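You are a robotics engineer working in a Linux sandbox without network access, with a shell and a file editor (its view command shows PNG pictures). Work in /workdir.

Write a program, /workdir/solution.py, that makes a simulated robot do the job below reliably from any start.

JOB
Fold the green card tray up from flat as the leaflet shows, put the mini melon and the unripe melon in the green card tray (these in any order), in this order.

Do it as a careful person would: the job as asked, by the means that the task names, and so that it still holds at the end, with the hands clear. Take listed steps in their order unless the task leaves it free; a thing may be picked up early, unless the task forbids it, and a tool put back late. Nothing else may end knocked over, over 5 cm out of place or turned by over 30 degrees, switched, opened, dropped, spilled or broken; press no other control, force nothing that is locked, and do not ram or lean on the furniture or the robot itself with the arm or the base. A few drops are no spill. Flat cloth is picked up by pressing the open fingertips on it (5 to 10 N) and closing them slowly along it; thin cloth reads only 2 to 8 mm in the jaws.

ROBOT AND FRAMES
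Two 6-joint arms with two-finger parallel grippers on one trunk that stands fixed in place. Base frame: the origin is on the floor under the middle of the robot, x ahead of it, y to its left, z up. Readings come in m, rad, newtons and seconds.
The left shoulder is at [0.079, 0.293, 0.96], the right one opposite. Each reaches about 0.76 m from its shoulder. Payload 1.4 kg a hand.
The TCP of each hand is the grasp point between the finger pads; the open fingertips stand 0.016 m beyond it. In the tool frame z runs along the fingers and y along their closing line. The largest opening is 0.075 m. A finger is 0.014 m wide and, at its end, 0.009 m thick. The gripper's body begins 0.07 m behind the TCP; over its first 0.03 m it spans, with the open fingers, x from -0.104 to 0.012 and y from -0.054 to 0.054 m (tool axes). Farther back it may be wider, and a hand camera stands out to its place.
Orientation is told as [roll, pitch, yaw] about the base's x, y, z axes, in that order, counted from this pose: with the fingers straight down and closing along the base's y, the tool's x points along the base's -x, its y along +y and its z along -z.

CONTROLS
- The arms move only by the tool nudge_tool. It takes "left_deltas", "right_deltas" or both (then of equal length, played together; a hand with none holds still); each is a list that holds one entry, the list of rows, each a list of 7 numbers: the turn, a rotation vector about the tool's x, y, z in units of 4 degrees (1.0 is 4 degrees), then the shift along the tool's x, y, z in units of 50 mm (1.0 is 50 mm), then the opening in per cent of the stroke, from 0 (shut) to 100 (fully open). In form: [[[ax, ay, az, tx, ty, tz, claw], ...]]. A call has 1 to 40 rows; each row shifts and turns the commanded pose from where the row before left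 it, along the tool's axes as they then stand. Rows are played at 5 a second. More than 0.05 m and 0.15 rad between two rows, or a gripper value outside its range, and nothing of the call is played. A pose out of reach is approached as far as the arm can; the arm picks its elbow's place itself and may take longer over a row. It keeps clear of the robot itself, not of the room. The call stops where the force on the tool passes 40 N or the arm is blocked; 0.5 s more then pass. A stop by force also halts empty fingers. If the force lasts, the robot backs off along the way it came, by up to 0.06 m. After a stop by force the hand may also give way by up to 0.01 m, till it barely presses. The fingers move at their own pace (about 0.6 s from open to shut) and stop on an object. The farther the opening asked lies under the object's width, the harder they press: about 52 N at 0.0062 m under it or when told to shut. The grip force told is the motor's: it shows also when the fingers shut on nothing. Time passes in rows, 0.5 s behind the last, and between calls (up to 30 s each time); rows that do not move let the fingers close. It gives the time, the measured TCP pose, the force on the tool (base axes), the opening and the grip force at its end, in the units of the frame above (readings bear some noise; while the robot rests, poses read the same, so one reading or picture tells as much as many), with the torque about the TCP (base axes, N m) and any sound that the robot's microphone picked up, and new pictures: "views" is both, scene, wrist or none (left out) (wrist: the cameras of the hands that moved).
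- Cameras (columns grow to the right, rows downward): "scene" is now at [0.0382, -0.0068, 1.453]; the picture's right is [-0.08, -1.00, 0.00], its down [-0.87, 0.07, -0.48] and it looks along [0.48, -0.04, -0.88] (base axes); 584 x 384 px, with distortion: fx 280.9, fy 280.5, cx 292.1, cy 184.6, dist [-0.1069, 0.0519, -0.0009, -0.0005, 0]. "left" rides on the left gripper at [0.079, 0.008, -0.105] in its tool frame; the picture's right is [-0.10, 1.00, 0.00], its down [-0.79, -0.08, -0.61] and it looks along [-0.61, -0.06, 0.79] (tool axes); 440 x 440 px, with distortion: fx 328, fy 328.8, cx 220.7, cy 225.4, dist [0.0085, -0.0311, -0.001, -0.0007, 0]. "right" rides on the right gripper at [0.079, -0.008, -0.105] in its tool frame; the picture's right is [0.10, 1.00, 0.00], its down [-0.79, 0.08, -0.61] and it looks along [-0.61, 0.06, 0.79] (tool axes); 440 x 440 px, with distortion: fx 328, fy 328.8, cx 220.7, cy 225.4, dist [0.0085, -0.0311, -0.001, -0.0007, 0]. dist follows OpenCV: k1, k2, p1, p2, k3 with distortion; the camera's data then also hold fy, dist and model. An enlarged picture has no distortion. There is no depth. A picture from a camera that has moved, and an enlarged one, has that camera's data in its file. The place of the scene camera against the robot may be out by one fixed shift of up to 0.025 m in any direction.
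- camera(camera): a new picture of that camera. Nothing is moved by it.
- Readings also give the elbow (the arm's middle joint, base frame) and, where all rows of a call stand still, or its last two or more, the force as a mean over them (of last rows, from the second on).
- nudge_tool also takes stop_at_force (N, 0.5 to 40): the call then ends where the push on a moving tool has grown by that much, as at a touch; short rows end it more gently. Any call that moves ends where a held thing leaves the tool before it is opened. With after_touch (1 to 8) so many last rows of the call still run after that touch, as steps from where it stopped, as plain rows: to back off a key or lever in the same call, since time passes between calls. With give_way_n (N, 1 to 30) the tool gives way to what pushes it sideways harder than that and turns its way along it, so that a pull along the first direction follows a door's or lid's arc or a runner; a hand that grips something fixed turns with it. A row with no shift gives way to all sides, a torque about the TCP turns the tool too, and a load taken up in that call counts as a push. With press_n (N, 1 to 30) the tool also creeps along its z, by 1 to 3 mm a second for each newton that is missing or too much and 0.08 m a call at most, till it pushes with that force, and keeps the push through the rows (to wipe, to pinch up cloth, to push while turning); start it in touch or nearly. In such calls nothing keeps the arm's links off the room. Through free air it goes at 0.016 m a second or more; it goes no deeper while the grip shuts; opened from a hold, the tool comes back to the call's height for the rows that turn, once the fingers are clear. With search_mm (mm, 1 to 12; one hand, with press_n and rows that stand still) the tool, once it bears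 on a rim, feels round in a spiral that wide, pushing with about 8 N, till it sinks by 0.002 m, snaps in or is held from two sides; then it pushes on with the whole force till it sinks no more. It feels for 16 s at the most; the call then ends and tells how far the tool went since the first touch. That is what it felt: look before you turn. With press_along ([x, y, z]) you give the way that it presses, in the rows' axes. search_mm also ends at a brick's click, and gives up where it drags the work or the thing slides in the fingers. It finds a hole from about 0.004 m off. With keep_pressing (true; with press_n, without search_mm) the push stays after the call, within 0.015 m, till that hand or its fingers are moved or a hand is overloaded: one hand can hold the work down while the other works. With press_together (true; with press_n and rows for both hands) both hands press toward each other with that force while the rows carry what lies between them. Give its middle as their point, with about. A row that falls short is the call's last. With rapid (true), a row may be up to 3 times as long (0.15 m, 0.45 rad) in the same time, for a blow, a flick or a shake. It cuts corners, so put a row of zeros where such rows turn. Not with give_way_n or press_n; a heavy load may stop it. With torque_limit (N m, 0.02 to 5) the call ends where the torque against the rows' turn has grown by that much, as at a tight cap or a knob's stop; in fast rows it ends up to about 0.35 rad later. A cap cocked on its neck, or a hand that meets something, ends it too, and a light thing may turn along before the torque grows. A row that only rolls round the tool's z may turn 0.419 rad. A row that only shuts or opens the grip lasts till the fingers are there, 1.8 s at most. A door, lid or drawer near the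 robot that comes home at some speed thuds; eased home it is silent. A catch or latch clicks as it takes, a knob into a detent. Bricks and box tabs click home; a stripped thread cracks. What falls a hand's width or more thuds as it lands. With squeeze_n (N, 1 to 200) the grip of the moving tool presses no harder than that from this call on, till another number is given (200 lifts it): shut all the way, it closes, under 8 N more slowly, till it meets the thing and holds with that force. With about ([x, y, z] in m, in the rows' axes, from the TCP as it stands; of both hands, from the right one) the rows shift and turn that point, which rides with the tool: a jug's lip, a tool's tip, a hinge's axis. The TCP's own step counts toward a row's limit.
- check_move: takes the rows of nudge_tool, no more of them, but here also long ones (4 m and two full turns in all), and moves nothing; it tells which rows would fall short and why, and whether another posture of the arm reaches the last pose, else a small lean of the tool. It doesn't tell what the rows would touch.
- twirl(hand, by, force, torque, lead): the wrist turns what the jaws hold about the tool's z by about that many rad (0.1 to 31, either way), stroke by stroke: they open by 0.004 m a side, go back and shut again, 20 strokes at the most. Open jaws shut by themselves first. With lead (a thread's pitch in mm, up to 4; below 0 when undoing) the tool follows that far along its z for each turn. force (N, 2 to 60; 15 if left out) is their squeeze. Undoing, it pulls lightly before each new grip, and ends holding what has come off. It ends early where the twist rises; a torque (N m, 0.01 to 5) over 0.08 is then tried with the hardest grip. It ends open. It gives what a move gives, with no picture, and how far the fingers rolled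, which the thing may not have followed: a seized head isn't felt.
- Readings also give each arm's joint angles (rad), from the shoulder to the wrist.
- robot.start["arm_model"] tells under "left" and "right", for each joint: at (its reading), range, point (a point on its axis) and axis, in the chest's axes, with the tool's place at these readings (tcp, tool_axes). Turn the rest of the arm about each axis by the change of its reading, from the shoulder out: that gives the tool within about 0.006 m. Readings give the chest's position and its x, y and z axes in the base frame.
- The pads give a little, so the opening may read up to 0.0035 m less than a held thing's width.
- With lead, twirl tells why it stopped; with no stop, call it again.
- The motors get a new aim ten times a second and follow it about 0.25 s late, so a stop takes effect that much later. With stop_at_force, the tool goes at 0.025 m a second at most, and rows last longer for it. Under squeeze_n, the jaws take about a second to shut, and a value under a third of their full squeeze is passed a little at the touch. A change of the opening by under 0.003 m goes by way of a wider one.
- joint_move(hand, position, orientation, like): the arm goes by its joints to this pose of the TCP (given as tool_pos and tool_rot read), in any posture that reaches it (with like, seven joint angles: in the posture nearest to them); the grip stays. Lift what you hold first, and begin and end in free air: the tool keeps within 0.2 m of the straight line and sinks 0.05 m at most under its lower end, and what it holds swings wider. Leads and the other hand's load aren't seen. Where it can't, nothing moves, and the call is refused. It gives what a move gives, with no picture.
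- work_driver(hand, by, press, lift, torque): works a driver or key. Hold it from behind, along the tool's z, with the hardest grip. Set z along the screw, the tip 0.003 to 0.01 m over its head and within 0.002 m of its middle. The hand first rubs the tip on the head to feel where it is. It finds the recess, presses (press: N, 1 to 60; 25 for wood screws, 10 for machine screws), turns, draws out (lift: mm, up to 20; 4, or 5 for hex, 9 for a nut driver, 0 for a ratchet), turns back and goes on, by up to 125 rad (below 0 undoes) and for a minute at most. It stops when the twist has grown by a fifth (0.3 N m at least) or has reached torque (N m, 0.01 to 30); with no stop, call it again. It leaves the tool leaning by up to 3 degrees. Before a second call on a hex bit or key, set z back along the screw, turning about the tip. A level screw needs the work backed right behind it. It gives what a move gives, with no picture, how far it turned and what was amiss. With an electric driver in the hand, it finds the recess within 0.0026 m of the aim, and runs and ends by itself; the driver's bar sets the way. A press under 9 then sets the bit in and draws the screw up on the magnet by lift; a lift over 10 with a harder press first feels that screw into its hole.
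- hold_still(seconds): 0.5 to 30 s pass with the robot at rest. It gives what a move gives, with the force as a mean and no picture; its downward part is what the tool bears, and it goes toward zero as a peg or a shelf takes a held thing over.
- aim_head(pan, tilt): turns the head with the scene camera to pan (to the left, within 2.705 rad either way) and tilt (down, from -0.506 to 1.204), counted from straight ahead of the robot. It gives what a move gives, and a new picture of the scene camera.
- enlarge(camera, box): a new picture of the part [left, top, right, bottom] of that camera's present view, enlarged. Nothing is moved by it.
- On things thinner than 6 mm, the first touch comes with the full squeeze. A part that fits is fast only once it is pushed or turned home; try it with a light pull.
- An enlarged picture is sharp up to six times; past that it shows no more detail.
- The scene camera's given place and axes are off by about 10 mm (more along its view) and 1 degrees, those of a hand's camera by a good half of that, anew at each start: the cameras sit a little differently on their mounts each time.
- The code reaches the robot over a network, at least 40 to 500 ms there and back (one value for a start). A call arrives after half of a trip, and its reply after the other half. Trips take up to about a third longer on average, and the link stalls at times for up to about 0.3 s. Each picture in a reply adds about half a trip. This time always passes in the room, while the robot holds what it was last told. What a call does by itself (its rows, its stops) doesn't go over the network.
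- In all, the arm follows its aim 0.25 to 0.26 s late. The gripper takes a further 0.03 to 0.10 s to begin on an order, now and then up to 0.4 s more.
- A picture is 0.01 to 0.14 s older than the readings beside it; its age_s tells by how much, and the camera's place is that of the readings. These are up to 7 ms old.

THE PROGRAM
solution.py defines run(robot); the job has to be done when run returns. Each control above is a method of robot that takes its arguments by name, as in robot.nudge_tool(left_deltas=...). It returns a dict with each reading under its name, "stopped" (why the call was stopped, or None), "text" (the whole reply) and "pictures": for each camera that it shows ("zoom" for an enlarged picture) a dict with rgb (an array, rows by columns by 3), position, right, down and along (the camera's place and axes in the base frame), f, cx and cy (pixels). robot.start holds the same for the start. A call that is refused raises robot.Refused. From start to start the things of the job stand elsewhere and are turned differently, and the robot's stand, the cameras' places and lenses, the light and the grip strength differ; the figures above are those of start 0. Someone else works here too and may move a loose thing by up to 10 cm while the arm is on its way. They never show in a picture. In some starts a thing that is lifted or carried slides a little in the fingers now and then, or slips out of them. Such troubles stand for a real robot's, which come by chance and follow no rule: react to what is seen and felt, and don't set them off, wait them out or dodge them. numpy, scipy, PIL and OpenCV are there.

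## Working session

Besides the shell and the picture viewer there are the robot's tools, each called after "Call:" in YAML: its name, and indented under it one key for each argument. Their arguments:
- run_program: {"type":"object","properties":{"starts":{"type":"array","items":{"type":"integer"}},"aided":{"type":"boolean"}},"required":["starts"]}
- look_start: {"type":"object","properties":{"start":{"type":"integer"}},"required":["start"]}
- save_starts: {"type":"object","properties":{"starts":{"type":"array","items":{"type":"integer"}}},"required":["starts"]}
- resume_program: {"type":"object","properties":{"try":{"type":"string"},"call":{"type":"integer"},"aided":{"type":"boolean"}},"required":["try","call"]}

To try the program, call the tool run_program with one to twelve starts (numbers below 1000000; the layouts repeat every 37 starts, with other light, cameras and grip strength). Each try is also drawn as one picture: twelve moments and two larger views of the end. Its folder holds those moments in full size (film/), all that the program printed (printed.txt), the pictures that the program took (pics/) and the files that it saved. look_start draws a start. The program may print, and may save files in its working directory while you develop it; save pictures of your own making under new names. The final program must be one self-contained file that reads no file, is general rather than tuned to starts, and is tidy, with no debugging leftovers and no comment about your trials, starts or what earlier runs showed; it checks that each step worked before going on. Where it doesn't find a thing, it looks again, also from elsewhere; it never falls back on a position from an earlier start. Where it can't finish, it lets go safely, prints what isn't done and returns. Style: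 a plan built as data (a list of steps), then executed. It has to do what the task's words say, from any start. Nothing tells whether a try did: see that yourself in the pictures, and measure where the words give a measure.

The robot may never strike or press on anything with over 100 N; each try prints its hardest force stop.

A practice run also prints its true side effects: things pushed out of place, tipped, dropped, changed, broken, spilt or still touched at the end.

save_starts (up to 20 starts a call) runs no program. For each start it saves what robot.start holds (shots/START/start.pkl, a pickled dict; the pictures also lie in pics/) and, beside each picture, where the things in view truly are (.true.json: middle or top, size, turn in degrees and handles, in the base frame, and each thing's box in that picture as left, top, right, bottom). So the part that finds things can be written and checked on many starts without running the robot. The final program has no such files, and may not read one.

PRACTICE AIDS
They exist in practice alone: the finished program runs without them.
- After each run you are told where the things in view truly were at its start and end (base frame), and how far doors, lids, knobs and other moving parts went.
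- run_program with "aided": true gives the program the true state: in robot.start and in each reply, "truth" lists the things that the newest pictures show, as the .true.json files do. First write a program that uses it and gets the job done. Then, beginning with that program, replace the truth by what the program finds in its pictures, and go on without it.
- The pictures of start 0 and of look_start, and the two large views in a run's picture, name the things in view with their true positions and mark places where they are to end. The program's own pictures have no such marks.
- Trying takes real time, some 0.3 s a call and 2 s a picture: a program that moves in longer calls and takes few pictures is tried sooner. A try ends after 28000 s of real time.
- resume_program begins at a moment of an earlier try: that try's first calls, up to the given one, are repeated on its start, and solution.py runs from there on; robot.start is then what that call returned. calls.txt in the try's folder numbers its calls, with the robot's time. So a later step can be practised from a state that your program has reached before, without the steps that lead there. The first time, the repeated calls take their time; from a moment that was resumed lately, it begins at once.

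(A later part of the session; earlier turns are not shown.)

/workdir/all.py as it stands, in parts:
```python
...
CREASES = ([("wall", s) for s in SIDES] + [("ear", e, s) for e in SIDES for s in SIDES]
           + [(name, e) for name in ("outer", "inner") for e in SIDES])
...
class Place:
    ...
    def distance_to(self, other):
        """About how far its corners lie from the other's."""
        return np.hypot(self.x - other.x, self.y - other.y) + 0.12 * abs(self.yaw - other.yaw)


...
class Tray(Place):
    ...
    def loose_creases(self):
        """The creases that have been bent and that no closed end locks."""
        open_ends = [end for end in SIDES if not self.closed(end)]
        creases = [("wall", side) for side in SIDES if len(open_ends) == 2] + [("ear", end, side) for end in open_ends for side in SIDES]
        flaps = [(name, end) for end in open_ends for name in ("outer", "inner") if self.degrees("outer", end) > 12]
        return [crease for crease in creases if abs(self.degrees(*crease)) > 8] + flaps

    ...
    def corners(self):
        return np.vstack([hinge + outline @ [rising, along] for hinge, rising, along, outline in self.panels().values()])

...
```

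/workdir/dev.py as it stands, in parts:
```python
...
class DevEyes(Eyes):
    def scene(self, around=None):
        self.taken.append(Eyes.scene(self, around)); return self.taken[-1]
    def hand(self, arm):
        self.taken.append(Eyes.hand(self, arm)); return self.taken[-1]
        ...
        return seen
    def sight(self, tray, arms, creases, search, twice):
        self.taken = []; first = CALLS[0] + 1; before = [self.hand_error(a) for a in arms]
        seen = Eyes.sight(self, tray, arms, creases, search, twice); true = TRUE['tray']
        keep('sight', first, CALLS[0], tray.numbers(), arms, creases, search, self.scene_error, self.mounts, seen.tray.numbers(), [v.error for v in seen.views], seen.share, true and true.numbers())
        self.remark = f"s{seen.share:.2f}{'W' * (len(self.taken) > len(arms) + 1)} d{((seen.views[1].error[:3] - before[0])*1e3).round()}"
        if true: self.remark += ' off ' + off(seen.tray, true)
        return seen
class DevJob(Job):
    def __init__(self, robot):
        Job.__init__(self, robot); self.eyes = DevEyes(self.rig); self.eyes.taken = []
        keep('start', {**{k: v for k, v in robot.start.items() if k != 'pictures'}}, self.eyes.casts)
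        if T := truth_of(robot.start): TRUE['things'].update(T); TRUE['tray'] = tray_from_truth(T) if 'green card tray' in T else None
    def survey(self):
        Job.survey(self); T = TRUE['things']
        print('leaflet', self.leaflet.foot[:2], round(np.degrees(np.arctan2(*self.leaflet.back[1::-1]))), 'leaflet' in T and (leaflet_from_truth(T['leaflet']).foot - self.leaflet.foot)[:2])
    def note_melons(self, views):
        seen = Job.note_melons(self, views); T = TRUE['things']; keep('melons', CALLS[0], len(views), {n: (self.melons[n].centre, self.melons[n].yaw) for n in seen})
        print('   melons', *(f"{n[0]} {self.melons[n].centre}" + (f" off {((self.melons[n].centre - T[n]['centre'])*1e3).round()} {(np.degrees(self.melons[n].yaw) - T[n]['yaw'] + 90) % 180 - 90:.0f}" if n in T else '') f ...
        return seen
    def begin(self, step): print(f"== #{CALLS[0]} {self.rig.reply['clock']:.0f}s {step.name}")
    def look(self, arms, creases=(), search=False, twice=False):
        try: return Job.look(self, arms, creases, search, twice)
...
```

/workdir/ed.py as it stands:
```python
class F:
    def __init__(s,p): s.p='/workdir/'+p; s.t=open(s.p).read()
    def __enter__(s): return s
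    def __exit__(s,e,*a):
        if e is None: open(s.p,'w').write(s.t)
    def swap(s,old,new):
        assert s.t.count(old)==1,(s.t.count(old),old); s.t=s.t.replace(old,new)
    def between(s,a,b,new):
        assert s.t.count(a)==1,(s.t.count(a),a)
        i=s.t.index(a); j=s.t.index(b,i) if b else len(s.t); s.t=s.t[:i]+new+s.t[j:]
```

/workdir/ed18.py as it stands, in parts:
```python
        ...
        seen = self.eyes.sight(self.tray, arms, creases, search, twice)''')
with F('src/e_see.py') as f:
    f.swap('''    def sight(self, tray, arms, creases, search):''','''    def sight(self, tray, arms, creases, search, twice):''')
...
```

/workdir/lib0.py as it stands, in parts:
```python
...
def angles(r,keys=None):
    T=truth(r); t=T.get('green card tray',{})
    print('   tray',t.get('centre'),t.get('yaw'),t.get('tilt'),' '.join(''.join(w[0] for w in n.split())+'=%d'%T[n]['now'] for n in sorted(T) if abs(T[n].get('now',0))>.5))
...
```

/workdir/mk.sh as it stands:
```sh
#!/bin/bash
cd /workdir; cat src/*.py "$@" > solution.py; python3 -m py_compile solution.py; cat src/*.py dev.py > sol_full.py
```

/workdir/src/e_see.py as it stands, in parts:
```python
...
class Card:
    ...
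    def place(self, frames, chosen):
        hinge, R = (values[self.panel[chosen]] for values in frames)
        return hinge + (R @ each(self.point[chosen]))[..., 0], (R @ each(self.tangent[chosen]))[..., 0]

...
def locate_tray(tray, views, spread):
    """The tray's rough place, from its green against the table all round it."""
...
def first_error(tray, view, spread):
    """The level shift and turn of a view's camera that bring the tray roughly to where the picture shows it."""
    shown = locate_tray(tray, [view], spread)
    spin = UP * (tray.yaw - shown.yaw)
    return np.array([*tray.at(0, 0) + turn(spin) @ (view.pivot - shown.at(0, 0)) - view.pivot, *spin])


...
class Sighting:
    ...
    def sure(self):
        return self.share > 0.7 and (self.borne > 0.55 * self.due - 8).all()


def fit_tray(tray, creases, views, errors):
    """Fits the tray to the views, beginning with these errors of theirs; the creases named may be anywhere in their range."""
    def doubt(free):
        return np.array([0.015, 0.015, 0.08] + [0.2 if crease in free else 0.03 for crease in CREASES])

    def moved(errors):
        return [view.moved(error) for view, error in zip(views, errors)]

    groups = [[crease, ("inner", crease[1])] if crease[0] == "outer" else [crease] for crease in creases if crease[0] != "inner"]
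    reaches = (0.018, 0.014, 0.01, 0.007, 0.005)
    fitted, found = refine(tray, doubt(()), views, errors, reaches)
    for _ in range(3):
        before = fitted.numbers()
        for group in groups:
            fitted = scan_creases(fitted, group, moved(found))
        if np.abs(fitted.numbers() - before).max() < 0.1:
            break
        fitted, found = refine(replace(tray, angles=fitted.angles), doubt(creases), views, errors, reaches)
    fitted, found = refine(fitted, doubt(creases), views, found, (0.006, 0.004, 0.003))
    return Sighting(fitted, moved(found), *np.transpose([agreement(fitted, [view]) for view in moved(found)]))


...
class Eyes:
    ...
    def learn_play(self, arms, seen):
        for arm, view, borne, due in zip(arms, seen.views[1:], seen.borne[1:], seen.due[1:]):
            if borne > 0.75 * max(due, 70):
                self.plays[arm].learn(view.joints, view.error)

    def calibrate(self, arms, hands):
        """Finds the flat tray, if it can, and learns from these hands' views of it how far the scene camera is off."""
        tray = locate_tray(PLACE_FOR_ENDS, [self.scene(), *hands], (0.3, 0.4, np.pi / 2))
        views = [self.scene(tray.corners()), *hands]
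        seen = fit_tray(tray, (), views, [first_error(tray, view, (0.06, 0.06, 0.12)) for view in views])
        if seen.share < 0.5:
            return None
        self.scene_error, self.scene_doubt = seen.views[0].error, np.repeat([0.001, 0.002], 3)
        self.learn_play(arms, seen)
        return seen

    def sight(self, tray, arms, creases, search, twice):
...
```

```bash
cd /workdir && cat src/b_tray.py && python3 tr.py 058 215 | tail -70
```

```text
# ------------------------------------------------------------------ the tray
# Tray axes: u along its length, v across, h up. A side is -1 or +1 along u (an end) or v (a long wall).

CARD = 0.003
SIDES = (-1, 1)
HALF_LENGTH, HALF_WIDTH, EAR_HINGE = 0.1233, 0.069, 0.120
WALL, OUTER, STRIP, INNER = 0.0634, 0.063, 0.0068, 0.0595
EAR_OUTLINE = np.array([(0, 0.0025), (0.062, 0.0025), (0.062, 0.047), (0.039, 0.059), (0, 0.0617)])
KEPT_SHARE = 0.6  # of the angle to which a crease is held for a while
CREASES = ([("wall", s) for s in SIDES] + [("ear", e, s) for e in SIDES for s in SIDES]
           + [(name, e) for name in ("outer", "inner") for e in SIDES])


def rectangle(depth, half_width):
    return np.array([(0, -half_width), (depth, -half_width), (depth, half_width), (0, half_width)])


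@dataclass
class Place:
    """Where a thing lies on the table, and the direction of its length."""
    x: float
    y: float
    yaw: float

    def way(self, u, v, h=0.0):
        c, s = np.cos(self.yaw), np.sin(self.yaw)
        return np.array([c * u - s * v, s * u + c * v, h])

    def at(self, u, v, h=0.0):
        return self.way(u, v, h) + [self.x, self.y, TABLE]

    def local(self, points):
        return (points - self.at(0, 0)) @ turn(UP * self.yaw)

    def shifted(self, by, spin=0.0):
        return replace(self, x=self.x + by[0], y=self.y + by[1], yaw=self.yaw + spin)

    def toward(self, goal, share):
        return self.shifted(share * (goal.at(0, 0) - self.at(0, 0)), share * (goal.yaw - self.yaw))

    def distance_to(self, other):
        """About how far its corners lie from the other's."""
        return np.hypot(self.x - other.x, self.y - other.y) + 0.12 * abs(self.yaw - other.yaw)


@dataclass
class Tray(Place):
    """The tray, with the angle of each crease; "inner" is the sum of an end wall's two top creases."""
    angles: dict = field(default_factory=lambda: dict.fromkeys(CREASES, 0.0))

    @classmethod
    def of(cls, numbers):
        return cls(*numbers[:3], dict(zip(CREASES, numbers[3:])))

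    def numbers(self):
        return np.array([self.x, self.y, self.yaw, *(self.angles[crease] for crease in CREASES)])

    def folded(self, changes):
        return replace(self, angles={**self.angles, **changes})

    def degrees(self, *crease):
        return np.degrees(self.angles[crease])

    def closed(self, end):
        return self.degrees("outer", end) > 78 and self.degrees("inner", end) > 160

    def loose_creases(self):
        """The creases that have been bent and that no closed end locks."""
        open_ends = [end for end in SIDES if not self.closed(end)]
        creases = [("wall", side) for side in SIDES if len(open_ends) == 2] + [("ear", end, side) for end in open_ends for side in SIDES]
        flaps = [(name, end) for end in open_ends for name in ("outer", "inner") if self.degrees("outer", end) > 12]
        return [crease for crease in creases if abs(self.degrees(*crease)) > 8] + flaps

    def panels(self):
        """For each panel: a point on its hinge, the way away from the hinge, the way along it, and its outline."""
        found = {"floor": (self.at(-HALF_LENGTH, 0, CARD / 2), self.way(1, 0), self.way(0, 1),
                           rectangle(2 * HALF_LENGTH, HALF_WIDTH))}
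        for s in SIDES:
            angle = self.angles["wall", s]
            rising, inward = self.way(0, s * np.cos(angle), np.sin(angle)), self.way(0, -s * np.sin(angle), np.cos(angle))
            hinge = self.at(0, s * HALF_WIDTH, CARD / 2)
            found["wall", s] = hinge, rising, self.way(1, 0), rectangle(WALL, EAR_HINGE)
            for e in SIDES:
                angle = self.angles["ear", e, s]
                found["ear", e, s] = (hinge + self.way(e * EAR_HINGE, 0),
                                      self.way(e, 0) * np.cos(angle) + inward * np.sin(angle), rising, EAR_OUTLINE)
        for e in SIDES:
            hinge, angle = self.at(e * HALF_LENGTH, 0, CARD / 2), self.angles["outer", e]
            for name, depth, half in (("outer", OUTER, 0.0705), ("strip", STRIP, 0.0645), ("inner", INNER, 0.0645)):
                rising = self.way(e * np.cos(angle), 0, np.sin(angle))
                found[name, e] = hinge, rising, self.way(0, 1), rectangle(depth, half)
                hinge, angle = hinge + depth * rising, angle + self.angles["inner", e] / 2
        return found

    def corners(self):
        return np.vstack([hinge + outline @ [rising, along] for hinge, rising, along, outline in self.panels().values()])

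    def room_for(self, balls, ignoring=()):
        """Each ball's gap to the nearest panel that is not ignored."""
        gaps = []
        for name, (hinge, rising, along, outline) in self.panels().items():
            if name not in ignoring:
                local = (balls[..., :3] - hinge) @ np.column_stack([rising, along, np.cross(rising, along)])
                gaps.append(length(local - np.clip(local, [*outline.min(0), 0], [*outline.max(0), 0])))
        return np.min(gaps, 0) - balls[..., 3] - CARD / 2


PLACE_FOR_WALLS, PLACE_FOR_ENDS = Tray(0.41, 0.08, np.radians(-55)), Tray(0.42, 0.03, np.radians(-80))  # where the arms work best


--- 215
survey (.334,.102,-35) W0,-1 share .91 14mm scene [12 -6 2 -7 -18 -7] mounts {'l': [-5.0, -5.0, 9.0], 'r': [-1.0, 2.0, 1.0]}; melons m [.687 -.112 .771] off [11 -4 -1] -1 u [.652 -.206 .771] off [9 -5 -1] -1; leaflet [.543 .369] 41 [-.009 .01 ]
#23 29s lift far W; hold [-1 -28] l at [24 129 -3] z(.00,.10) x180; at edge 2 dz -0 True l [24 136 0] F[-0 6 4] w.1; lifted l [25 117 41] F[5 8 -2] w.1 (.322,.106,-34) W0,38 ; SEE l (.334,.103,-35) W0,13 [+1 E1,-2]
#45 drag to (.394,.103,-35) W; SEE l (.395,.109,-33) W1,13 [+1 E0,-2] s.82W off 14mm
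#62 167s lift near W; hold [45 24] r at [44 -128 -2] z(-.13,-.10) x179; at edge 5 dz -2 True r [45 -132 2] F[-0 -9 -1] w.1; lifted r [45 -110 49] F[-1 -12 0] w.1 (.383,.113,-32) W50,14 ; SEE r (.394,.109,-33) W21,13 [-1 E0,1] [+1 E-2,-1]
#86 200s fold near W; hold [-1 24] r at [30 -126 4] z(-.36,.22) x150; pushed r [33 -54 48] F[-2 -8 2] w.0 (.383,.112,-32) W113,14 ; pushed -1 r [29 -30 24] F[6 -4 18] w.0 (.383,.112,-32) W149,14 [-1 E-33,0] [+1 E-33,0]; SEE r (.395,.110,-33) W89,12 [-1 E-17,3 O0 I-3(t-0)] [+1 E-18,-2 O0 I-3(t-0)]
#119 drag to (.395,.050,-13) W; SEE l (.393,.048,-12) W89,10 [-1 E-17,3 O0 I-3(t-0)] [+1 E-17,-2] s.88W off 14mm W+-4
#135 305s fold far W; aim r W+-4; aim l W+-4; hold [-4 -11] l at [-74 128 0] z(.36,-.22) x-120; pushed l [-77 55 49] F[-1 5 2] w.0 (.380,.051,-11) W89,109 [-1 E-19,0] [+1 E-17,0]; pushed -3 l [-78 27 26] F[-3 7 20] w.0 (.380,.051,-11) W89,150 [-1 E-19,-37] [+1 E-17,-37]; SEE l (.393,.050,-12) W88,91 [-1 E-17,-24 O0 I-3(t-0)] [+1 E-17,-27 O1 I-3(t-0)] ; SEE l (.393,.049,-12) W89,91 [-1 E-17,-24 O0 I-3(t-0)] [+1 E-18,-29]
#170 drag to (.393,.049,-82) W; SEE l (.416,-.044,-82) W85,97 [-1 E-23,4 O0 I-4(t-0)] [+1 E-4,19] s.49W off 119mm W++7 E---4 E-++30 E+-+13 E+++45
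#185 drag to (.393,.049,-82) W; aim r s.77W off 10mm E-++30 E+-+13; MOVED tray is not as it was l [-357 -2 327] F[-0 2 1] w72.4
#191 400s turn in near ear of left end; aim r E-++30 E+-+12; aim l E-++30 E+-+12; hold [40 -3] l at [-166 -95 31] z(.32,-.00) x-17; pushed l [-87 -59 49] F[-0 2 0] w.0 (.384,.061,-78) W82,90 [-1 E156,-26] [+1 E-17,-26]; SEE l (.394,.058,-79) W83,90 [-1 E91,4 O3 I-1(t-0)] [+1 E-4,-28 O-2 I-3(t0)] E-++30 E+-+13
#210 436s turn in far ear of left end; aim r E-++30 E+-+14; aim l E-++29 E+-+14; hold [39 -4] l at [-170 63 30] z(.17,-.00) x-16; pushed l [-86 48 51] F[-2 -3 0] w.2 (.384,.061,-78) W82,80 [-1 E92,167] [+1 E-17,-26]; SEE l (.393,.058,-79) W84,79 [-1 E91,96 O3 I-1(t-0)] [+1 E-3,-29 O0 I-3(t-0)] E+-+14
#233 483s turn in near ear of right end; aim l E+-+14 E++-4; aim r E+-+14 E++-4 O-+4; hold [-39 -0] r at [164 -79 31] z(-.17,-.00) x-164; !! right hand did not get down to its place; SEE l (.394,.056,-79) W72,79 [-1 E84,94 O3 I-1(t-0)] [+1 E-18,-27 O2 I-3(t-0)] s.89W off 12mm W--10 E---8 E-+-6
#263 526s turn in near ear of right end; aim l E---8 E-+-6; aim r E---8 E-+-6 O-+4; hold [0 -2] r at [161 -98 24] z(-.32,.16) x-147; pushed r [80 -68 50] F[1 1 2] w.3 (.385,.061,-78) W74,80 [-1 E92,99] [+1 E160,-26]; SEE r (.394,.058,-79) W75,79 [-1 E84,94 O4 I0(t-0)] [+1 E99,-26 O1 I-4(t-0)] E---8 E-+-6 E+-+4 O-+4
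#283 drag to (.424,.058,-99) W; aim l E---8 E-+-5 O-+4; SEE l (.425,.065,-95) W90,80 [-1 E84,87 O2 I-1(t-0)] [+1 E96,-25 O3 I-3(t-0)] s.88W off 9mm E---8 E-+-12
#301 595s turn in far ear of right end; aim l E---8 E-+-12; aim r E---8 E-+-12; hold [-40 -1] r at [159 90 27] z(-.32,-.00) x-147; pushed r [82 53 52] F[4 -4 1] w.0 (.418,.066,-94) W89,71 [-1 E92,99] [+1 E95,155]; SEE r (.427,.067,-95) W90,73 [-1 E84,87] [+1 E95,92 O3 I-3(t-0)] E---8 E-+-12; SEE l (.426,.064,-95) W91,73 [-1 E91,102] [+1 E96,92 O2 I-3(t-0)]
#328 644s straighten far W; hold [0 -1] r at [89 84 46] z(-.19,.16) x-121; pushed r [89 85 49] F[-2 11 -3] w.1 (.418,.066,-94) W89,77 [-1 E92,99] [+1 E95,92]; SEE r (.426,.063,-95) W90,77 [-1 E91,99] [+1 E95,95 O1 I-4(t-0)]
#347 670s straighten far W; hold [-0 -2] r at [90 81 47] z(-.19,.16) x-121; pushed r [90 85 49] F[-0 12 -0] w.0 (.418,.066,-94) W89,77 [-1 E92,99] [+1 E95,92]; SEE r (.427,.063,-95) W90,77 [-1 E91,99] [+1 E95,95 O1 I-5(t-0)]
#358 682s lift flap of right end; hold [-2 -3] r at [250 -3 -3] z(.10,.00) x-90; at edge 4 dz -9 False r [254 0 -9] F[9 -1 -0] w.0; lifted r [206 0 82] F[1 -2 -1] w.0 (.418,.066,-94) W89,77 [-1 E92,99] [+1 E95,92]; SEE r (.426,.059,-95) W90,77 [-1 E91,99 O2 I-1(t-0)] [+1 E96,94 O2 I-1(t0)]
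#387 drag to (.429,.094,-95) W; SEE l (.432,.092,-94) W91,76 [-1 E91,99] [+1 E96,93 O2 I-1(t0)] s.88W off 9mm
#403 743s lift flap of right end; hold [-1 -4] r at [249 -3 -1] z(.10,.00) x-90; at edge 4 dz -7 False r [253 -0 -6] F[9 -2 0] w.0; lifted r [203 -1 83] F[2 -4 -0] w.0 (.425,.094,-94) W89,77 [-1 E92,99] [+1 E95,92]; SEE r (.434,.088,-95) W90,78 [-1 E90,99] [+1 E96,94 O2 I-2(t-0)]
#428 drag to (.431,.058,-95) W; SEE l (.434,.064,-91) W91,76 [-1 E90,99] [+1 E96,92 O2 I-2(t-0)] s.87W off 8mm
#444 796s lift flap of right end; hold [-3 -1] r at [250 -3 -1] z(.10,.00) x-90; at edge 5 dz -7 False r [253 -0 -8] F[8 -0 -1] w.0; lifted r [215 -2 85] F[5 -4 0] w.0 (.427,.065,-91) W89,77 [+1 E95,92 O27 I28(t14)]; SEE r (.437,.060,-92) W89,78 [-1 E90,99 O3 I-1(t-0)] [+1 E98,94 O6 I-6(t-2)]
#469 drag to (.438,.095,-92) W; SEE l (.442,.078,-91) W91,76 [-1 E90,60 O3 I-1(t-0)] [+1 E-5,106 O5 I-6(t-2)] s.69W off 19mm E-+-39 E+--100 E+++14
#487 850s turn in near ear of right end; aim l E-+-39 E+--100 E+++14; aim r s.76W off 14mm E---22 E-+-39 E+--98; MOVED tray is not as it was l [-43 -4 2] F[-3 -3 19] w.1
#500 869s turn in near ear of right end; aim r E---22 E-+-39 E+--97; hold [-43 -5] r at [163 -78 32] z(.00,.00) x-150; pushed r [81 -58 46] F[-2 4 -0] w.0 (.435,.094,-91) W81,77 [-1 E92,99] [+1 E141,92 O6 I-3(t-2)]; SEE r (.439,.091,-90) W89,76 [-1 E70,60 O3 I-1(t-0)] [+1 E-2,94 O7 I-6(t-2)] W-+8 E---22 E-+-39 E+--97
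#512 894s turn in near ear of right end; aim r s.62W off 10mm W-+7 E---23 E-+-39 E+--96; hold [-43 2] r at [163 -76 33] z(.00,.00) x-150; pushed r [80 -57 47] F[1 -2 0] w.2 (.435,.094,-91) W79,77 [-1 E92,99] [+1 E140,92 O6 I-3(t-2)]; SEE r (.439,.090,-90) W89,74 [-1 E70,60 O3 I-1(t-0)] [+1 E-3,95 O7 I-6(t-1)] W-+10 E---23 E-+-39 E+--99
#526 919s turn in near ear of right end; aim r s.59W off 10mm W-+10 E---23 E-+-39 E+--97 O-+4; hold [-43 4] r at [163 -76 32] z(.00,.00) x-150; pushed r [81 -56 46] F[-2 5 -0] w.0 (.435,.094,-91) W79,77 [-1 E92,99] [+1 E139,92 O6 I-3(t-1)]; SEE r (.438,.090,-89) W89,74 [-1 E69,60 O4 I0(t-0)] [+1 E-3,95 O7 I-6(t-1)] W-+11 E---23 E-+-39 E+--99 O-+4
#540 944s turn in near ear of right end; aim r s.59W off 10mm W-+11 E---25 E-+-39 E+--97 O-+4; hold [-43 4] r at [163 -76 32] z(.00,.00) x-150; pushed r [80 -55 47] F[0 -0 0] w.0 (.435,.094,-91) W78,77 [-1 E92,99] [+1 E137,92 O6 I-3(t-1)]; SEE r (.438,.090,-89) W89,74 [-1 E67,60 O4 I0(t-0)] [+1 E-3,94 O7 I-6(t-1)] W-+11 E---25 E-+-39 E+--99 O-+4; Stopped: could not turn in near ear of right end Not done: close right end; close left end; bring tray within reach; put melons in tray.
```

View /workdir/v/a.png

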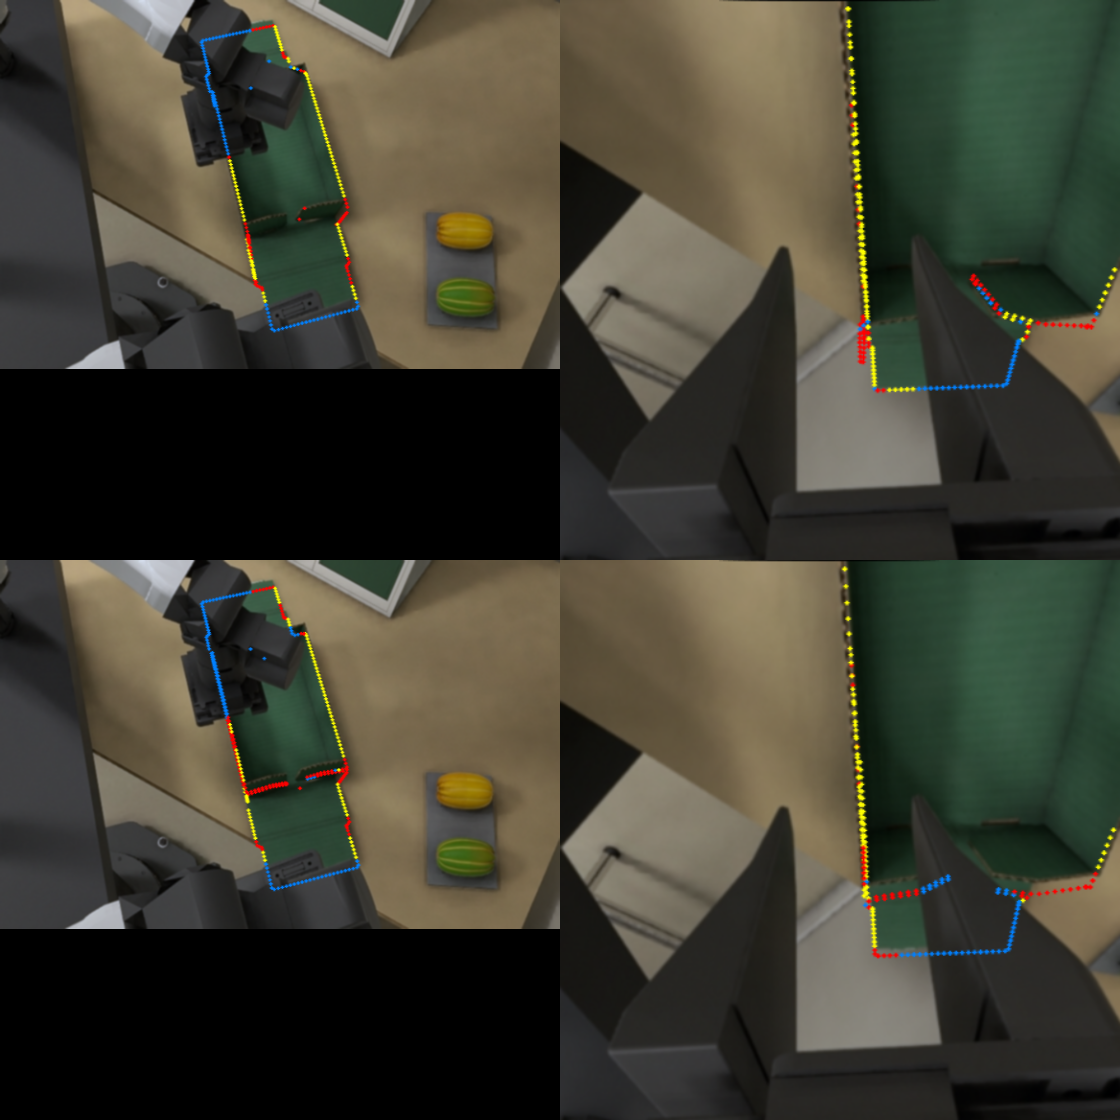

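```bash
cd /workdir && (time python3 t17.py 058_start215 058_start218) > /tmp/before.txt 2>&1; cat /tmp/before.txt
python3 - <<'EOF'
from ed import F
with F('src/e_see.py') as f:
    f.swap('''    groups = [[crease, ("inner", crease[1])] if crease[0] == "outer" else [crease] for crease in creases if crease[0] != "inner"]
''','''    groups = [[crease, ("inner", crease[1])] if crease[0] == "outer" else [crease] for crease in CREASES if crease in creases and crease[0] != "inner"]
''')
    f.between('    def sight(self, tray, arms, creases, search, twice):','        self.learn_play(arms, seen)\n        return seen\n@@' ,'') if 0 else None
s=open('src/e_see.py').read()
i=s.index('    def sight(self, tray, arms, creases, search, twice):')
s=s[:i]+'''    def sight(self, tray, arms, creases, search, twice):
        """Looks at the tray with the scene camera and these hands; if it isn't there, or if told so, all round that place.
        If that is not enough, every crease that may have changed is doubted."""
        hands = [self.hand(arm) for arm in arms]
        views, still = [self.scene(tray.corners()), *hands], [np.zeros(6)] * (len(arms) + 1)
        seen = fit_tray(tray, creases, views, still)
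        if search or twice or not seen.sure:
            guess = locate_tray(tray, [self.scene(), *hands], (0.14, 0.14, 0.7))
            if guess.distance_to(tray) > 0.03:
                views = [self.scene(guess.corners()), *hands]
            seen = max(seen, fit_tray(guess, creases, views, still), key=lambda seen: seen.merit)
            if twice or not seen.sure:
                starts = [guess, replace(seen.tray, angles=tray.angles)]
                doubted = [fit_tray(start, [*creases, *tray.loose_creases()], views,
                                    [still[0], *(first_error(start, view, (0.02, 0.02, 0.1)) for view in hands)]) for start in starts]
                seen = max(seen, *doubted, key=lambda seen: seen.merit - seen.surprise(tray, creases))
        self.learn_play(arms, seen)
        return seen


'''
s=s.replace('''        return self.share > 0.7 and (self.borne > 0.55 * self.due - 8).all()
''','''        return self.share > 0.7 and (self.borne > 0.55 * self.due - 8).all()

    def surprise(self, tray, worked):
        """How much merit it takes to believe that creases which were not worked have changed so from this tray's."""
        return 10 * sum(abs(self.tray.angles[crease] - tray.angles[crease]) for crease in CREASES if crease not in worked)
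''')
open('src/e_see.py','w').write(s)
EOF
./mk.sh dev.py; (time python3 t17.py 058_start215 058_start218) 2>&1
```

```text
058_start215 survey (0.334,0.102,-35) W0,-1  0.91
   181 () s0.49 119mm W++7 E---4 E-++30 E+-+13 E+++45 | W89,90 [-1 E-19,-26 O0 I0] [+1 E-17,-26 O0 I0]
   188 () s0.77 10mm E-++30 E+-+13 | W89,90 [-1 E-19,-26 O0 I0] [+1 E-17,-26 O0 I0]
   193 () s0.86 11mm E-++30 E+-+12 | W89,90 [-1 E-19,-26 O0 I0] [+1 E-17,-26 O0 I0]
   200 () s0.76 11mm E-++30 E+-+12 | W89,90 [-1 E-19,-26 O0 I0] [+1 E-17,-26 O0 I0]
   209 (('ear', -1, -1),) s0.77 11mm E-++30 E+-+13 | W82,90 [-1 E92,-26 O0 I0] [+1 E-17,-26 O0 I0]
   215 () s0.79 12mm E-++30 E+-+14 | W82,90 [-1 E92,-26 O0 I0] [+1 E-17,-26 O0 I0]
   223 () s0.78 12mm E-++29 E+-+14 | W82,90 [-1 E92,-26 O0 I0] [+1 E-17,-26 O0 I0]
   232 (('ear', -1, 1),) s0.86 11mm E+-+14 | W82,80 [-1 E92,99 O0 I0] [+1 E-17,-26 O0 I0]
   238 () s0.83 11mm E+-+14 E++-4 | W82,80 [-1 E92,99 O0 I0] [+1 E-17,-26 O0 I0]
   246 () s0.88 10mm E+-+14 E++-4 O-+4 | W82,80 [-1 E92,99 O0 I0] [+1 E-17,-26 O0 I0]
   259 [('ear', 1, -1)] s0.89 12mm W--10 E---8 E-+-4 | W82,80 [-1 E92,99 O0 I0] [+1 E-15,-26 O0 I0]
   265 () s0.91 11mm E---8 E-+-6 | W72,80 [-1 E92,99 O0 I0] [+1 E-15,-26 O0 I0]
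   273 () s0.89 11mm E---8 E-+-6 O-+4 | W72,80 [-1 E92,99 O0 I0] [+1 E-15,-26 O0 I0]
   282 (('ear', 1, -1),) s0.85 11mm E---8 E-+-6 E+-+4 O-+4 | W74,80 [-1 E92,99 O0 I0] [+1 E95,-26 O0 I0]
   288 () s0.86 9mm E---8 E-+-5 O-+4 | W74,80 [-1 E92,99 O0 I0] [+1 E95,-26 O0 I0]
   297 () s0.88 9mm E---8 E-+-12 | W89,80 [-1 E92,99 O0 I0] [+1 E95,-25 O0 I0]
   303 () s0.76 10mm E---8 E-+-12 | W89,80 [-1 E92,99 O0 I0] [+1 E95,-25 O0 I0]
   311 () s0.90 10mm E---8 E-+-12 | W89,80 [-1 E92,99 O0 I0] [+1 E95,-25 O0 I0]
   320 (('ear', 1, 1),) s0.86 11mm E---8 E-+-12 | W89,73 [-1 E92,99 O0 I0] [+1 E95,92 O0 I0]
   483 () s0.69 19mm E-+-39 E+--100 E+++14 | W89,77 [-1 E92,99 O0 I0] [+1 E95,92 O6 I-3]
   489 () s0.71 11mm E-+-39 E+--100 E+++14 | W89,77 [-1 E92,99 O0 I0] [+1 E95,92 O6 I-3]
   497 () s0.77 14mm E---16 E-+-43 E+--98 | W89,77 [-1 E92,99 O0 I0] [+1 E95,92 O6 I-3]
   502 () s0.75 14mm E---22 E-+-39 E+--97 | W89,77 [-1 E92,99 O0 I0] [+1 E95,92 O6 I-3]
   511 (('ear', 1, -1),) s0.78 7mm W-+8 E---22 E-+-39 E+--97 | W81,77 [-1 E92,99 O0 I0] [+1 E95,92 O6 I-3]
   514 () s0.61 10mm W-+8 E---23 E-+-39 E+--96 | W81,77 [-1 E92,99 O0 I0] [+1 E95,92 O6 I-3]
   525 (('ear', 1, -1),) s0.73 8mm W-+10 E---23 E-+-39 E+--99 | W79,77 [-1 E92,99 O0 I0] [+1 E95,92 O6 I-3]
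   528 () s0.59 10mm W-+10 E---23 E-+-39 E+--97 | W79,77 [-1 E92,99 O0 I0] [+1 E95,92 O6 I-3]
   539 (('ear', 1, -1),) s0.74 8mm W-+11 E---23 E-+-39 E+--99 | W78,77 [-1 E92,99 O0 I0] [+1 E95,92 O6 I-3]
   542 () s0.59 10mm W-+11 E---25 E-+-39 E+--97 O-+4 | W78,77 [-1 E92,99 O0 I0] [+1 E95,92 O6 I-3]
   553 (('ear', 1, -1),) s0.74 8mm W-+11 E---25 E-+-39 E+--99 O-+4 | W78,77 [-1 E92,98 O0 I0] [+1 E95,92 O6 I-3]
   30 of 68
058_start218 survey (0.301,0.137,-30) W1,-2  0.91
   145 (('wall', -1),) s0.88 11mm E--+27 | W95,46 [-1 E-40,0 O0 I0] [+1 E-40,0 O0 I0]
   151 () s0.78 10mm E--+27 | W95,45 [-1 E-40,0 O0 I0] [+1 E-40,0 O0 I0]
   160 () s0.84 11mm E--+26 | W94,45 [-1 E-40,0 O0 I0] [+1 E-40,0 O0 I0]
   165 () s0.81 12mm E--+26 | W94,45 [-1 E-40,0 O0 I0] [+1 E-40,0 O0 I0]
   174 () s0.78 11mm E--+26 | W94,45 [-1 E-40,0 O0 I0] [+1 E-40,0 O0 I0]
   186 (('wall', 1),) s0.77 12mm E--+26 | W94,87 [-1 E-40,-13 O0 I0] [+1 E-40,-13 O0 I0]
   288 () s0.77 11mm W--10 | W92,78 [-1 E90,97 O0 I0] [+1 E96,-13 O0 I0]
   292 () s0.80 11mm W--10 | W92,78 [-1 E90,97 O0 I0] [+1 E96,-13 O0 I0]
   300 () s0.74 11mm W--10 | W92,78 [-1 E90,97 O0 I0] [+1 E96,-13 O0 I0]
   309 (('ear', 1, 1),) s0.77 9mm W--10 | W92,75 [-1 E90,97 O0 I0] [+1 E96,94 O0 I0]
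   315 [('wall', -1)] s0.69 8mm E---13 | W92,75 [-1 E90,97 O0 I0] [+1 E96,94 O0 I0]
   321 () s0.81 8mm E---13 | W92,75 [-1 E90,97 O0 I0] [+1 E96,94 O0 I0]
   329 () s0.71 8mm E---13 | W92,75 [-1 E90,97 O0 I0] [+1 E96,94 O0 I0]
   346 [('wall', -1)] s0.83 9mm E---16 | W87,75 [-1 E90,97 O0 I0] [+1 E96,94 O0 I0]
   350 () s0.83 9mm E---16 | W87,75 [-1 E90,97 O0 I0] [+1 E96,94 O0 I0]
   358 () s0.82 9mm E---16 | W87,75 [-1 E90,97 O0 I0] [+1 E96,94 O0 I0]
   411 (('outer', 1),) s0.89 10mm  | W83,88 [-1 E101,96 O0 I0] [+1 E96,94 O9 I0]
   415 () s0.84 9mm  | W83,88 [-1 E101,96 O0 I0] [+1 E96,94 O9 I0]
   499 (('outer', 1),) s0.59 11mm E+-+7 E+++4 | W91,88 [-1 E100,95 O1 I1] [+1 E90,90 O90 I179]
   512 [('ear', -1, -1)] s0.72 10mm E+-+7 | W91,88 [-1 E100,95 O1 I1] [+1 E90,90 O90 I179]
   516 () s0.72 11mm E---4 E-+-13 E+-+7 | W91,88 [-1 E100,95 O1 I1] [+1 E90,90 O90 I179]
   527 () s0.76 10mm E+-+7 | W91,88 [-1 E100,95 O0 I1] [+1 E90,90 O90 I179]
   541 (('outer', -1),) s0.75 9mm E+-+7 | W91,88 [-1 E99,95 O9 I-1] [+1 E90,90 O90 I179]
   546 () s0.78 10mm E+-+7 E+++4 | W91,88 [-1 E99,95 O9 I-1] [+1 E90,90 O90 I179]
   554 () s0.68 8mm E+-+7 E+++4 | W91,88 [-1 E99,95 O9 I-1] [+1 E90,90 O90 I179]
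   565 (('outer', -1),) s0.76 7mm E+-+7 E+++4 | W91,88 [-1 E99,95 O50 I11] [+1 E90,90 O90 I179]
   569 () s0.74 7mm E+-+7 E+++4 | W91,88 [-1 E99,95 O50 I11] [+1 E90,90 O90 I179]
   613 (('outer', -1),) s0.59 9mm E--+10 E-++5 E+-+7 E+++4 | W90,87 [-1 E90,90 O90 I179] [+1 E90,90 O90 I179]
   624 (('outer', -1),) s0.57 10mm E--+10 E-++5 E+-+7 E+++4 | W90,87 [-1 E90,90 O90 I179] [+1 E90,90 O90 I179]
   632 () s0.73 9mm E--+10 E-++5 E+-+7 E+++4 | W90,87 [-1 E90,90 O90 I179] [+1 E90,90 O90 I179]
   640 () s0.60 9mm E--+10 E-++5 E+-+7 E+++4 | W90,87 [-1 E90,90 O90 I179] [+1 E90,90 O90 I179]
   686 (('outer', -1),) s0.60 9mm E--+10 E-++5 E+-+7 E+++4 | W90,87 [-1 E90,90 O90 I179] [+1 E90,90 O90 I179]
   697 (('outer', -1),) s0.60 9mm E--+10 E-++5 E+-+7 E+++4 | W90,87 [-1 E90,90 O90 I179] [+1 E90,90 O90 I179]
   705 () s0.75 9mm E--+10 E-++5 E+-+7 E+++4 | W90,87 [-1 E90,90 O90 I179] [+1 E90,90 O90 I179]
   713 () s0.58 8mm E--+10 E-++5 E+-+7 E+++4 | W90,87 [-1 E90,90 O90 I179] [+1 E90,90 O90 I179]
   759 (('outer', -1),) s0.69 9mm E--+10 E-++5 E+-+7 E+++4 | W90,87 [-1 E90,90 O90 I179] [+1 E90,90 O90 I179]
   770 (('outer', -1),) s0.70 9mm E--+10 E-++5 E+-+7 E+++4 | W90,87 [-1 E90,90 O90 I179] [+1 E90,90 O90 I179]
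   778 [] s0.77 10mm E--+10 E-++5 E+-+7 E+++4 | W90,87 [-1 E90,90 O90 I179] [+1 E90,90 O90 I179]
   793 () s0.65 10mm E--+10 E-++5 E+-+7 E+++4 | W90,87 [-1 E90,90 O90 I179] [+1 E90,90 O90 I179]
   809 () s0.62 10mm E--+10 E-++5 E+-+7 E+++4 | W90,87 [-1 E90,90 O90 I179] [+1 E90,90 O90 I179]
   844 () s0.72 10mm E--+10 E-++5 E+-+7 E+++4 | W90,87 [-1 E90,90 O90 I179] [+1 E90,90 O90 I179]
   856 () s0.70 9mm E--+10 E-++5 E+-+7 E+++4 | W90,87 [-1 E90,90 O90 I179] [+1 E90,90 O90 I179]
   42 of 81

real	1m53.194s
user	2m52.078s
sys	0m7.239s
058_start215 survey (0.334,0.102,-35) W0,-1  0.91
   188 () s0.81 11mm E-++30 E+-+12 | W89,90 [-1 E-19,-26 O0 I0] [+1 E-17,-26 O0 I0]
   193 () s0.86 11mm E-++30 E+-+12 | W89,90 [-1 E-19,-26 O0 I0] [+1 E-17,-26 O0 I0]
   200 () s0.76 11mm E-++30 E+-+12 | W89,90 [-1 E-19,-26 O0 I0] [+1 E-17,-26 O0 I0]
   209 (('ear', -1, -1),) s0.77 11mm E-++30 E+-+13 | W82,90 [-1 E92,-26 O0 I0] [+1 E-17,-26 O0 I0]
   215 () s0.79 12mm E-++30 E+-+14 | W82,90 [-1 E92,-26 O0 I0] [+1 E-17,-26 O0 I0]
   223 () s0.78 12mm E-++29 E+-+14 | W82,90 [-1 E92,-26 O0 I0] [+1 E-17,-26 O0 I0]
   232 (('ear', -1, 1),) s0.86 11mm E+-+14 | W82,80 [-1 E92,99 O0 I0] [+1 E-17,-26 O0 I0]
   238 () s0.83 11mm E+-+14 E++-4 | W82,80 [-1 E92,99 O0 I0] [+1 E-17,-26 O0 I0]
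   246 () s0.88 10mm E+-+14 E++-4 O-+4 | W82,80 [-1 E92,99 O0 I0] [+1 E-17,-26 O0 I0]
   259 [('ear', 1, -1)] s0.89 12mm W--10 E---8 E-+-4 | W82,80 [-1 E92,99 O0 I0] [+1 E-15,-26 O0 I0]
   265 () s0.91 11mm E---8 E-+-6 | W72,80 [-1 E92,99 O0 I0] [+1 E-15,-26 O0 I0]
   273 () s0.89 11mm E---8 E-+-6 O-+4 | W72,80 [-1 E92,99 O0 I0] [+1 E-15,-26 O0 I0]
   282 (('ear', 1, -1),) s0.85 11mm E---8 E-+-6 E+-+4 O-+4 | W74,80 [-1 E92,99 O0 I0] [+1 E95,-26 O0 I0]
   288 () s0.86 9mm E---8 E-+-5 O-+4 | W74,80 [-1 E92,99 O0 I0] [+1 E95,-26 O0 I0]
   297 () s0.88 9mm E---8 E-+-12 | W89,80 [-1 E92,99 O0 I0] [+1 E95,-25 O0 I0]
   303 () s0.76 10mm E---8 E-+-12 | W89,80 [-1 E92,99 O0 I0] [+1 E95,-25 O0 I0]
   311 () s0.90 10mm E---8 E-+-12 | W89,80 [-1 E92,99 O0 I0] [+1 E95,-25 O0 I0]
   320 (('ear', 1, 1),) s0.87 11mm E---8 E-+-12 | W89,73 [-1 E92,99 O0 I0] [+1 E95,92 O0 I0]
   489 () s0.71 11mm E-+-39 E+--100 E+++14 | W89,77 [-1 E92,99 O0 I0] [+1 E95,92 O6 I-3]
   497 () s0.75 14mm E---20 E-+-43 E+--98 E+++4 | W89,77 [-1 E92,99 O0 I0] [+1 E95,92 O6 I-3]
   502 () s0.75 14mm E---22 E-+-39 E+--97 | W89,77 [-1 E92,99 O0 I0] [+1 E95,92 O6 I-3]
   511 (('ear', 1, -1),) s0.78 7mm W-+8 E---22 E-+-39 E+--98 | W81,77 [-1 E92,99 O0 I0] [+1 E95,92 O6 I-3]
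   514 () s0.61 10mm W-+8 E---23 E-+-39 E+--96 | W81,77 [-1 E92,99 O0 I0] [+1 E95,92 O6 I-3]
   525 (('ear', 1, -1),) s0.74 8mm W-+10 E---23 E-+-39 E+--99 | W79,77 [-1 E92,99 O0 I0] [+1 E95,92 O6 I-3]
   528 () s0.60 10mm W-+10 E---25 E-+-35 E+--97 | W79,77 [-1 E92,99 O0 I0] [+1 E95,92 O6 I-3]
   539 (('ear', 1, -1),) s0.74 8mm W-+11 E---23 E-+-39 E+--99 | W78,77 [-1 E92,99 O0 I0] [+1 E95,92 O6 I-3]
   542 () s0.59 10mm W-+11 E---25 E-+-39 E+--97 O-+4 | W78,77 [-1 E92,99 O0 I0] [+1 E95,92 O6 I-3]
   553 (('ear', 1, -1),) s0.74 8mm W-+11 E---25 E-+-39 E+--99 O-+4 | W78,77 [-1 E92,98 O0 I0] [+1 E95,92 O6 I-3]
   28 of 68
058_start218 survey (0.301,0.137,-30) W1,-2  0.91
   145 (('wall', -1),) s0.88 11mm E--+27 | W95,46 [-1 E-40,0 O0 I0] [+1 E-40,0 O0 I0]
   151 () s0.78 10mm E--+27 | W95,45 [-1 E-40,0 O0 I0] [+1 E-40,0 O0 I0]
   160 () s0.84 11mm E--+26 | W94,45 [-1 E-40,0 O0 I0] [+1 E-40,0 O0 I0]
   165 () s0.81 12mm E--+26 | W94,45 [-1 E-40,0 O0 I0] [+1 E-40,0 O0 I0]
   174 () s0.78 11mm E--+26 | W94,45 [-1 E-40,0 O0 I0] [+1 E-40,0 O0 I0]
   186 (('wall', 1),) s0.77 12mm E--+26 | W94,87 [-1 E-40,-13 O0 I0] [+1 E-40,-13 O0 I0]
   288 () s0.77 11mm W--10 | W92,78 [-1 E90,97 O0 I0] [+1 E96,-13 O0 I0]
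   292 () s0.80 11mm W--10 | W92,78 [-1 E90,97 O0 I0] [+1 E96,-13 O0 I0]
   300 () s0.74 11mm W--10 | W92,78 [-1 E90,97 O0 I0] [+1 E96,-13 O0 I0]
   309 (('ear', 1, 1),) s0.77 9mm W--10 | W92,75 [-1 E90,97 O0 I0] [+1 E96,94 O0 I0]
   315 [('wall', -1)] s0.69 8mm E---13 | W92,75 [-1 E90,97 O0 I0] [+1 E96,94 O0 I0]
   321 () s0.81 8mm E---13 | W92,75 [-1 E90,97 O0 I0] [+1 E96,94 O0 I0]
   329 () s0.71 8mm E---13 | W92,75 [-1 E90,97 O0 I0] [+1 E96,94 O0 I0]
   346 [('wall', -1)] s0.83 9mm E---16 | W87,75 [-1 E90,97 O0 I0] [+1 E96,94 O0 I0]
   350 () s0.83 9mm E---16 | W87,75 [-1 E90,97 O0 I0] [+1 E96,94 O0 I0]
   358 () s0.82 9mm E---16 | W87,75 [-1 E90,97 O0 I0] [+1 E96,94 O0 I0]
   411 (('outer', 1),) s0.89 10mm  | W83,88 [-1 E101,96 O0 I0] [+1 E96,94 O9 I0]
   415 () s0.84 9mm  | W83,88 [-1 E101,96 O0 I0] [+1 E96,94 O9 I0]
   499 (('outer', 1),) s0.59 11mm E+-+7 E+++4 | W91,88 [-1 E100,95 O1 I1] [+1 E90,90 O90 I179]
   512 [('ear', -1, -1)] s0.72 10mm E+-+7 | W91,88 [-1 E100,95 O1 I1] [+1 E90,90 O90 I179]
   516 () s0.70 10mm E+-+7 | W91,88 [-1 E100,95 O1 I1] [+1 E90,90 O90 I179]
   527 () s0.76 10mm E+-+7 | W91,88 [-1 E100,95 O0 I1] [+1 E90,90 O90 I179]
   541 (('outer', -1),) s0.75 9mm E+-+7 | W91,88 [-1 E99,95 O9 I-1] [+1 E90,90 O90 I179]
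   546 () s0.77 10mm E+-+7 E+++4 | W91,88 [-1 E99,95 O9 I-1] [+1 E90,90 O90 I179]
   554 () s0.68 8mm E+-+7 E+++4 | W91,88 [-1 E99,95 O9 I-1] [+1 E90,90 O90 I179]
   565 (('outer', -1),) s0.76 7mm E+-+7 E+++4 | W91,88 [-1 E99,95 O50 I11] [+1 E90,90 O90 I179]
   569 () s0.74 7mm E+-+7 E+++4 | W91,88 [-1 E99,95 O50 I11] [+1 E90,90 O90 I179]
   613 (('outer', -1),) s0.59 9mm E--+10 E-++5 E+-+7 E+++4 | W90,87 [-1 E90,90 O90 I179] [+1 E90,90 O90 I179]
   624 (('outer', -1),) s0.57 10mm E--+10 E-++5 E+-+7 E+++4 | W90,87 [-1 E90,90 O90 I179] [+1 E90,90 O90 I179]
   632 () s0.73 9mm E--+10 E-++5 E+-+7 E+++4 | W90,87 [-1 E90,90 O90 I179] [+1 E90,90 O90 I179]
   640 () s0.60 9mm E--+10 E-++5 E+-+7 E+++4 | W90,87 [-1 E90,90 O90 I179] [+1 E90,90 O90 I179]
   686 (('outer', -1),) s0.60 9mm E--+10 E-++5 E+-+7 E+++4 | W90,87 [-1 E90,90 O90 I179] [+1 E90,90 O90 I179]
   697 (('outer', -1),) s0.60 9mm E--+10 E-++5 E+-+7 E+++4 | W90,87 [-1 E90,90 O90 I179] [+1 E90,90 O90 I179]
   705 () s0.75 9mm E--+10 E-++5 E+-+7 E+++4 | W90,87 [-1 E90,90 O90 I179] [+1 E90,90 O90 I179]
   713 () s0.58 8mm E--+10 E-++5 E+-+7 E+++4 | W90,87 [-1 E90,90 O90 I179] [+1 E90,90 O90 I179]
   759 (('outer', -1),) s0.69 9mm E--+10 E-++5 E+-+7 E+++4 | W90,87 [-1 E90,90 O90 I179] [+1 E90,90 O90 I179]
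   770 (('outer', -1),) s0.70 9mm E--+10 E-++5 E+-+7 E+++4 | W90,87 [-1 E90,90 O90 I179] [+1 E90,90 O90 I179]
   778 [] s0.77 10mm E--+10 E-++5 E+-+7 E+++4 | W90,87 [-1 E90,90 O90 I179] [+1 E90,90 O90 I179]
   793 () s0.65 10mm E--+10 E-++5 E+-+7 E+++4 | W90,87 [-1 E90,90 O90 I179] [+1 E90,90 O90 I179]
   809 () s0.62 10mm E--+10 E-++5 E+-+7 E+++4 | W90,87 [-1 E90,90 O90 I179] [+1 E90,90 O90 I179]
   844 () s0.72 10mm E--+10 E-++5 E+-+7 E+++4 | W90,87 [-1 E90,90 O90 I179] [+1 E90,90 O90 I179]
   856 () s0.70 9mm E--+10 E-++5 E+-+7 E+++4 | W90,87 [-1 E90,90 O90 I179] [+1 E90,90 O90 I179]
   42 of 81

real	3m30.070s
user	4m33.544s
sys	0m5.808s
```

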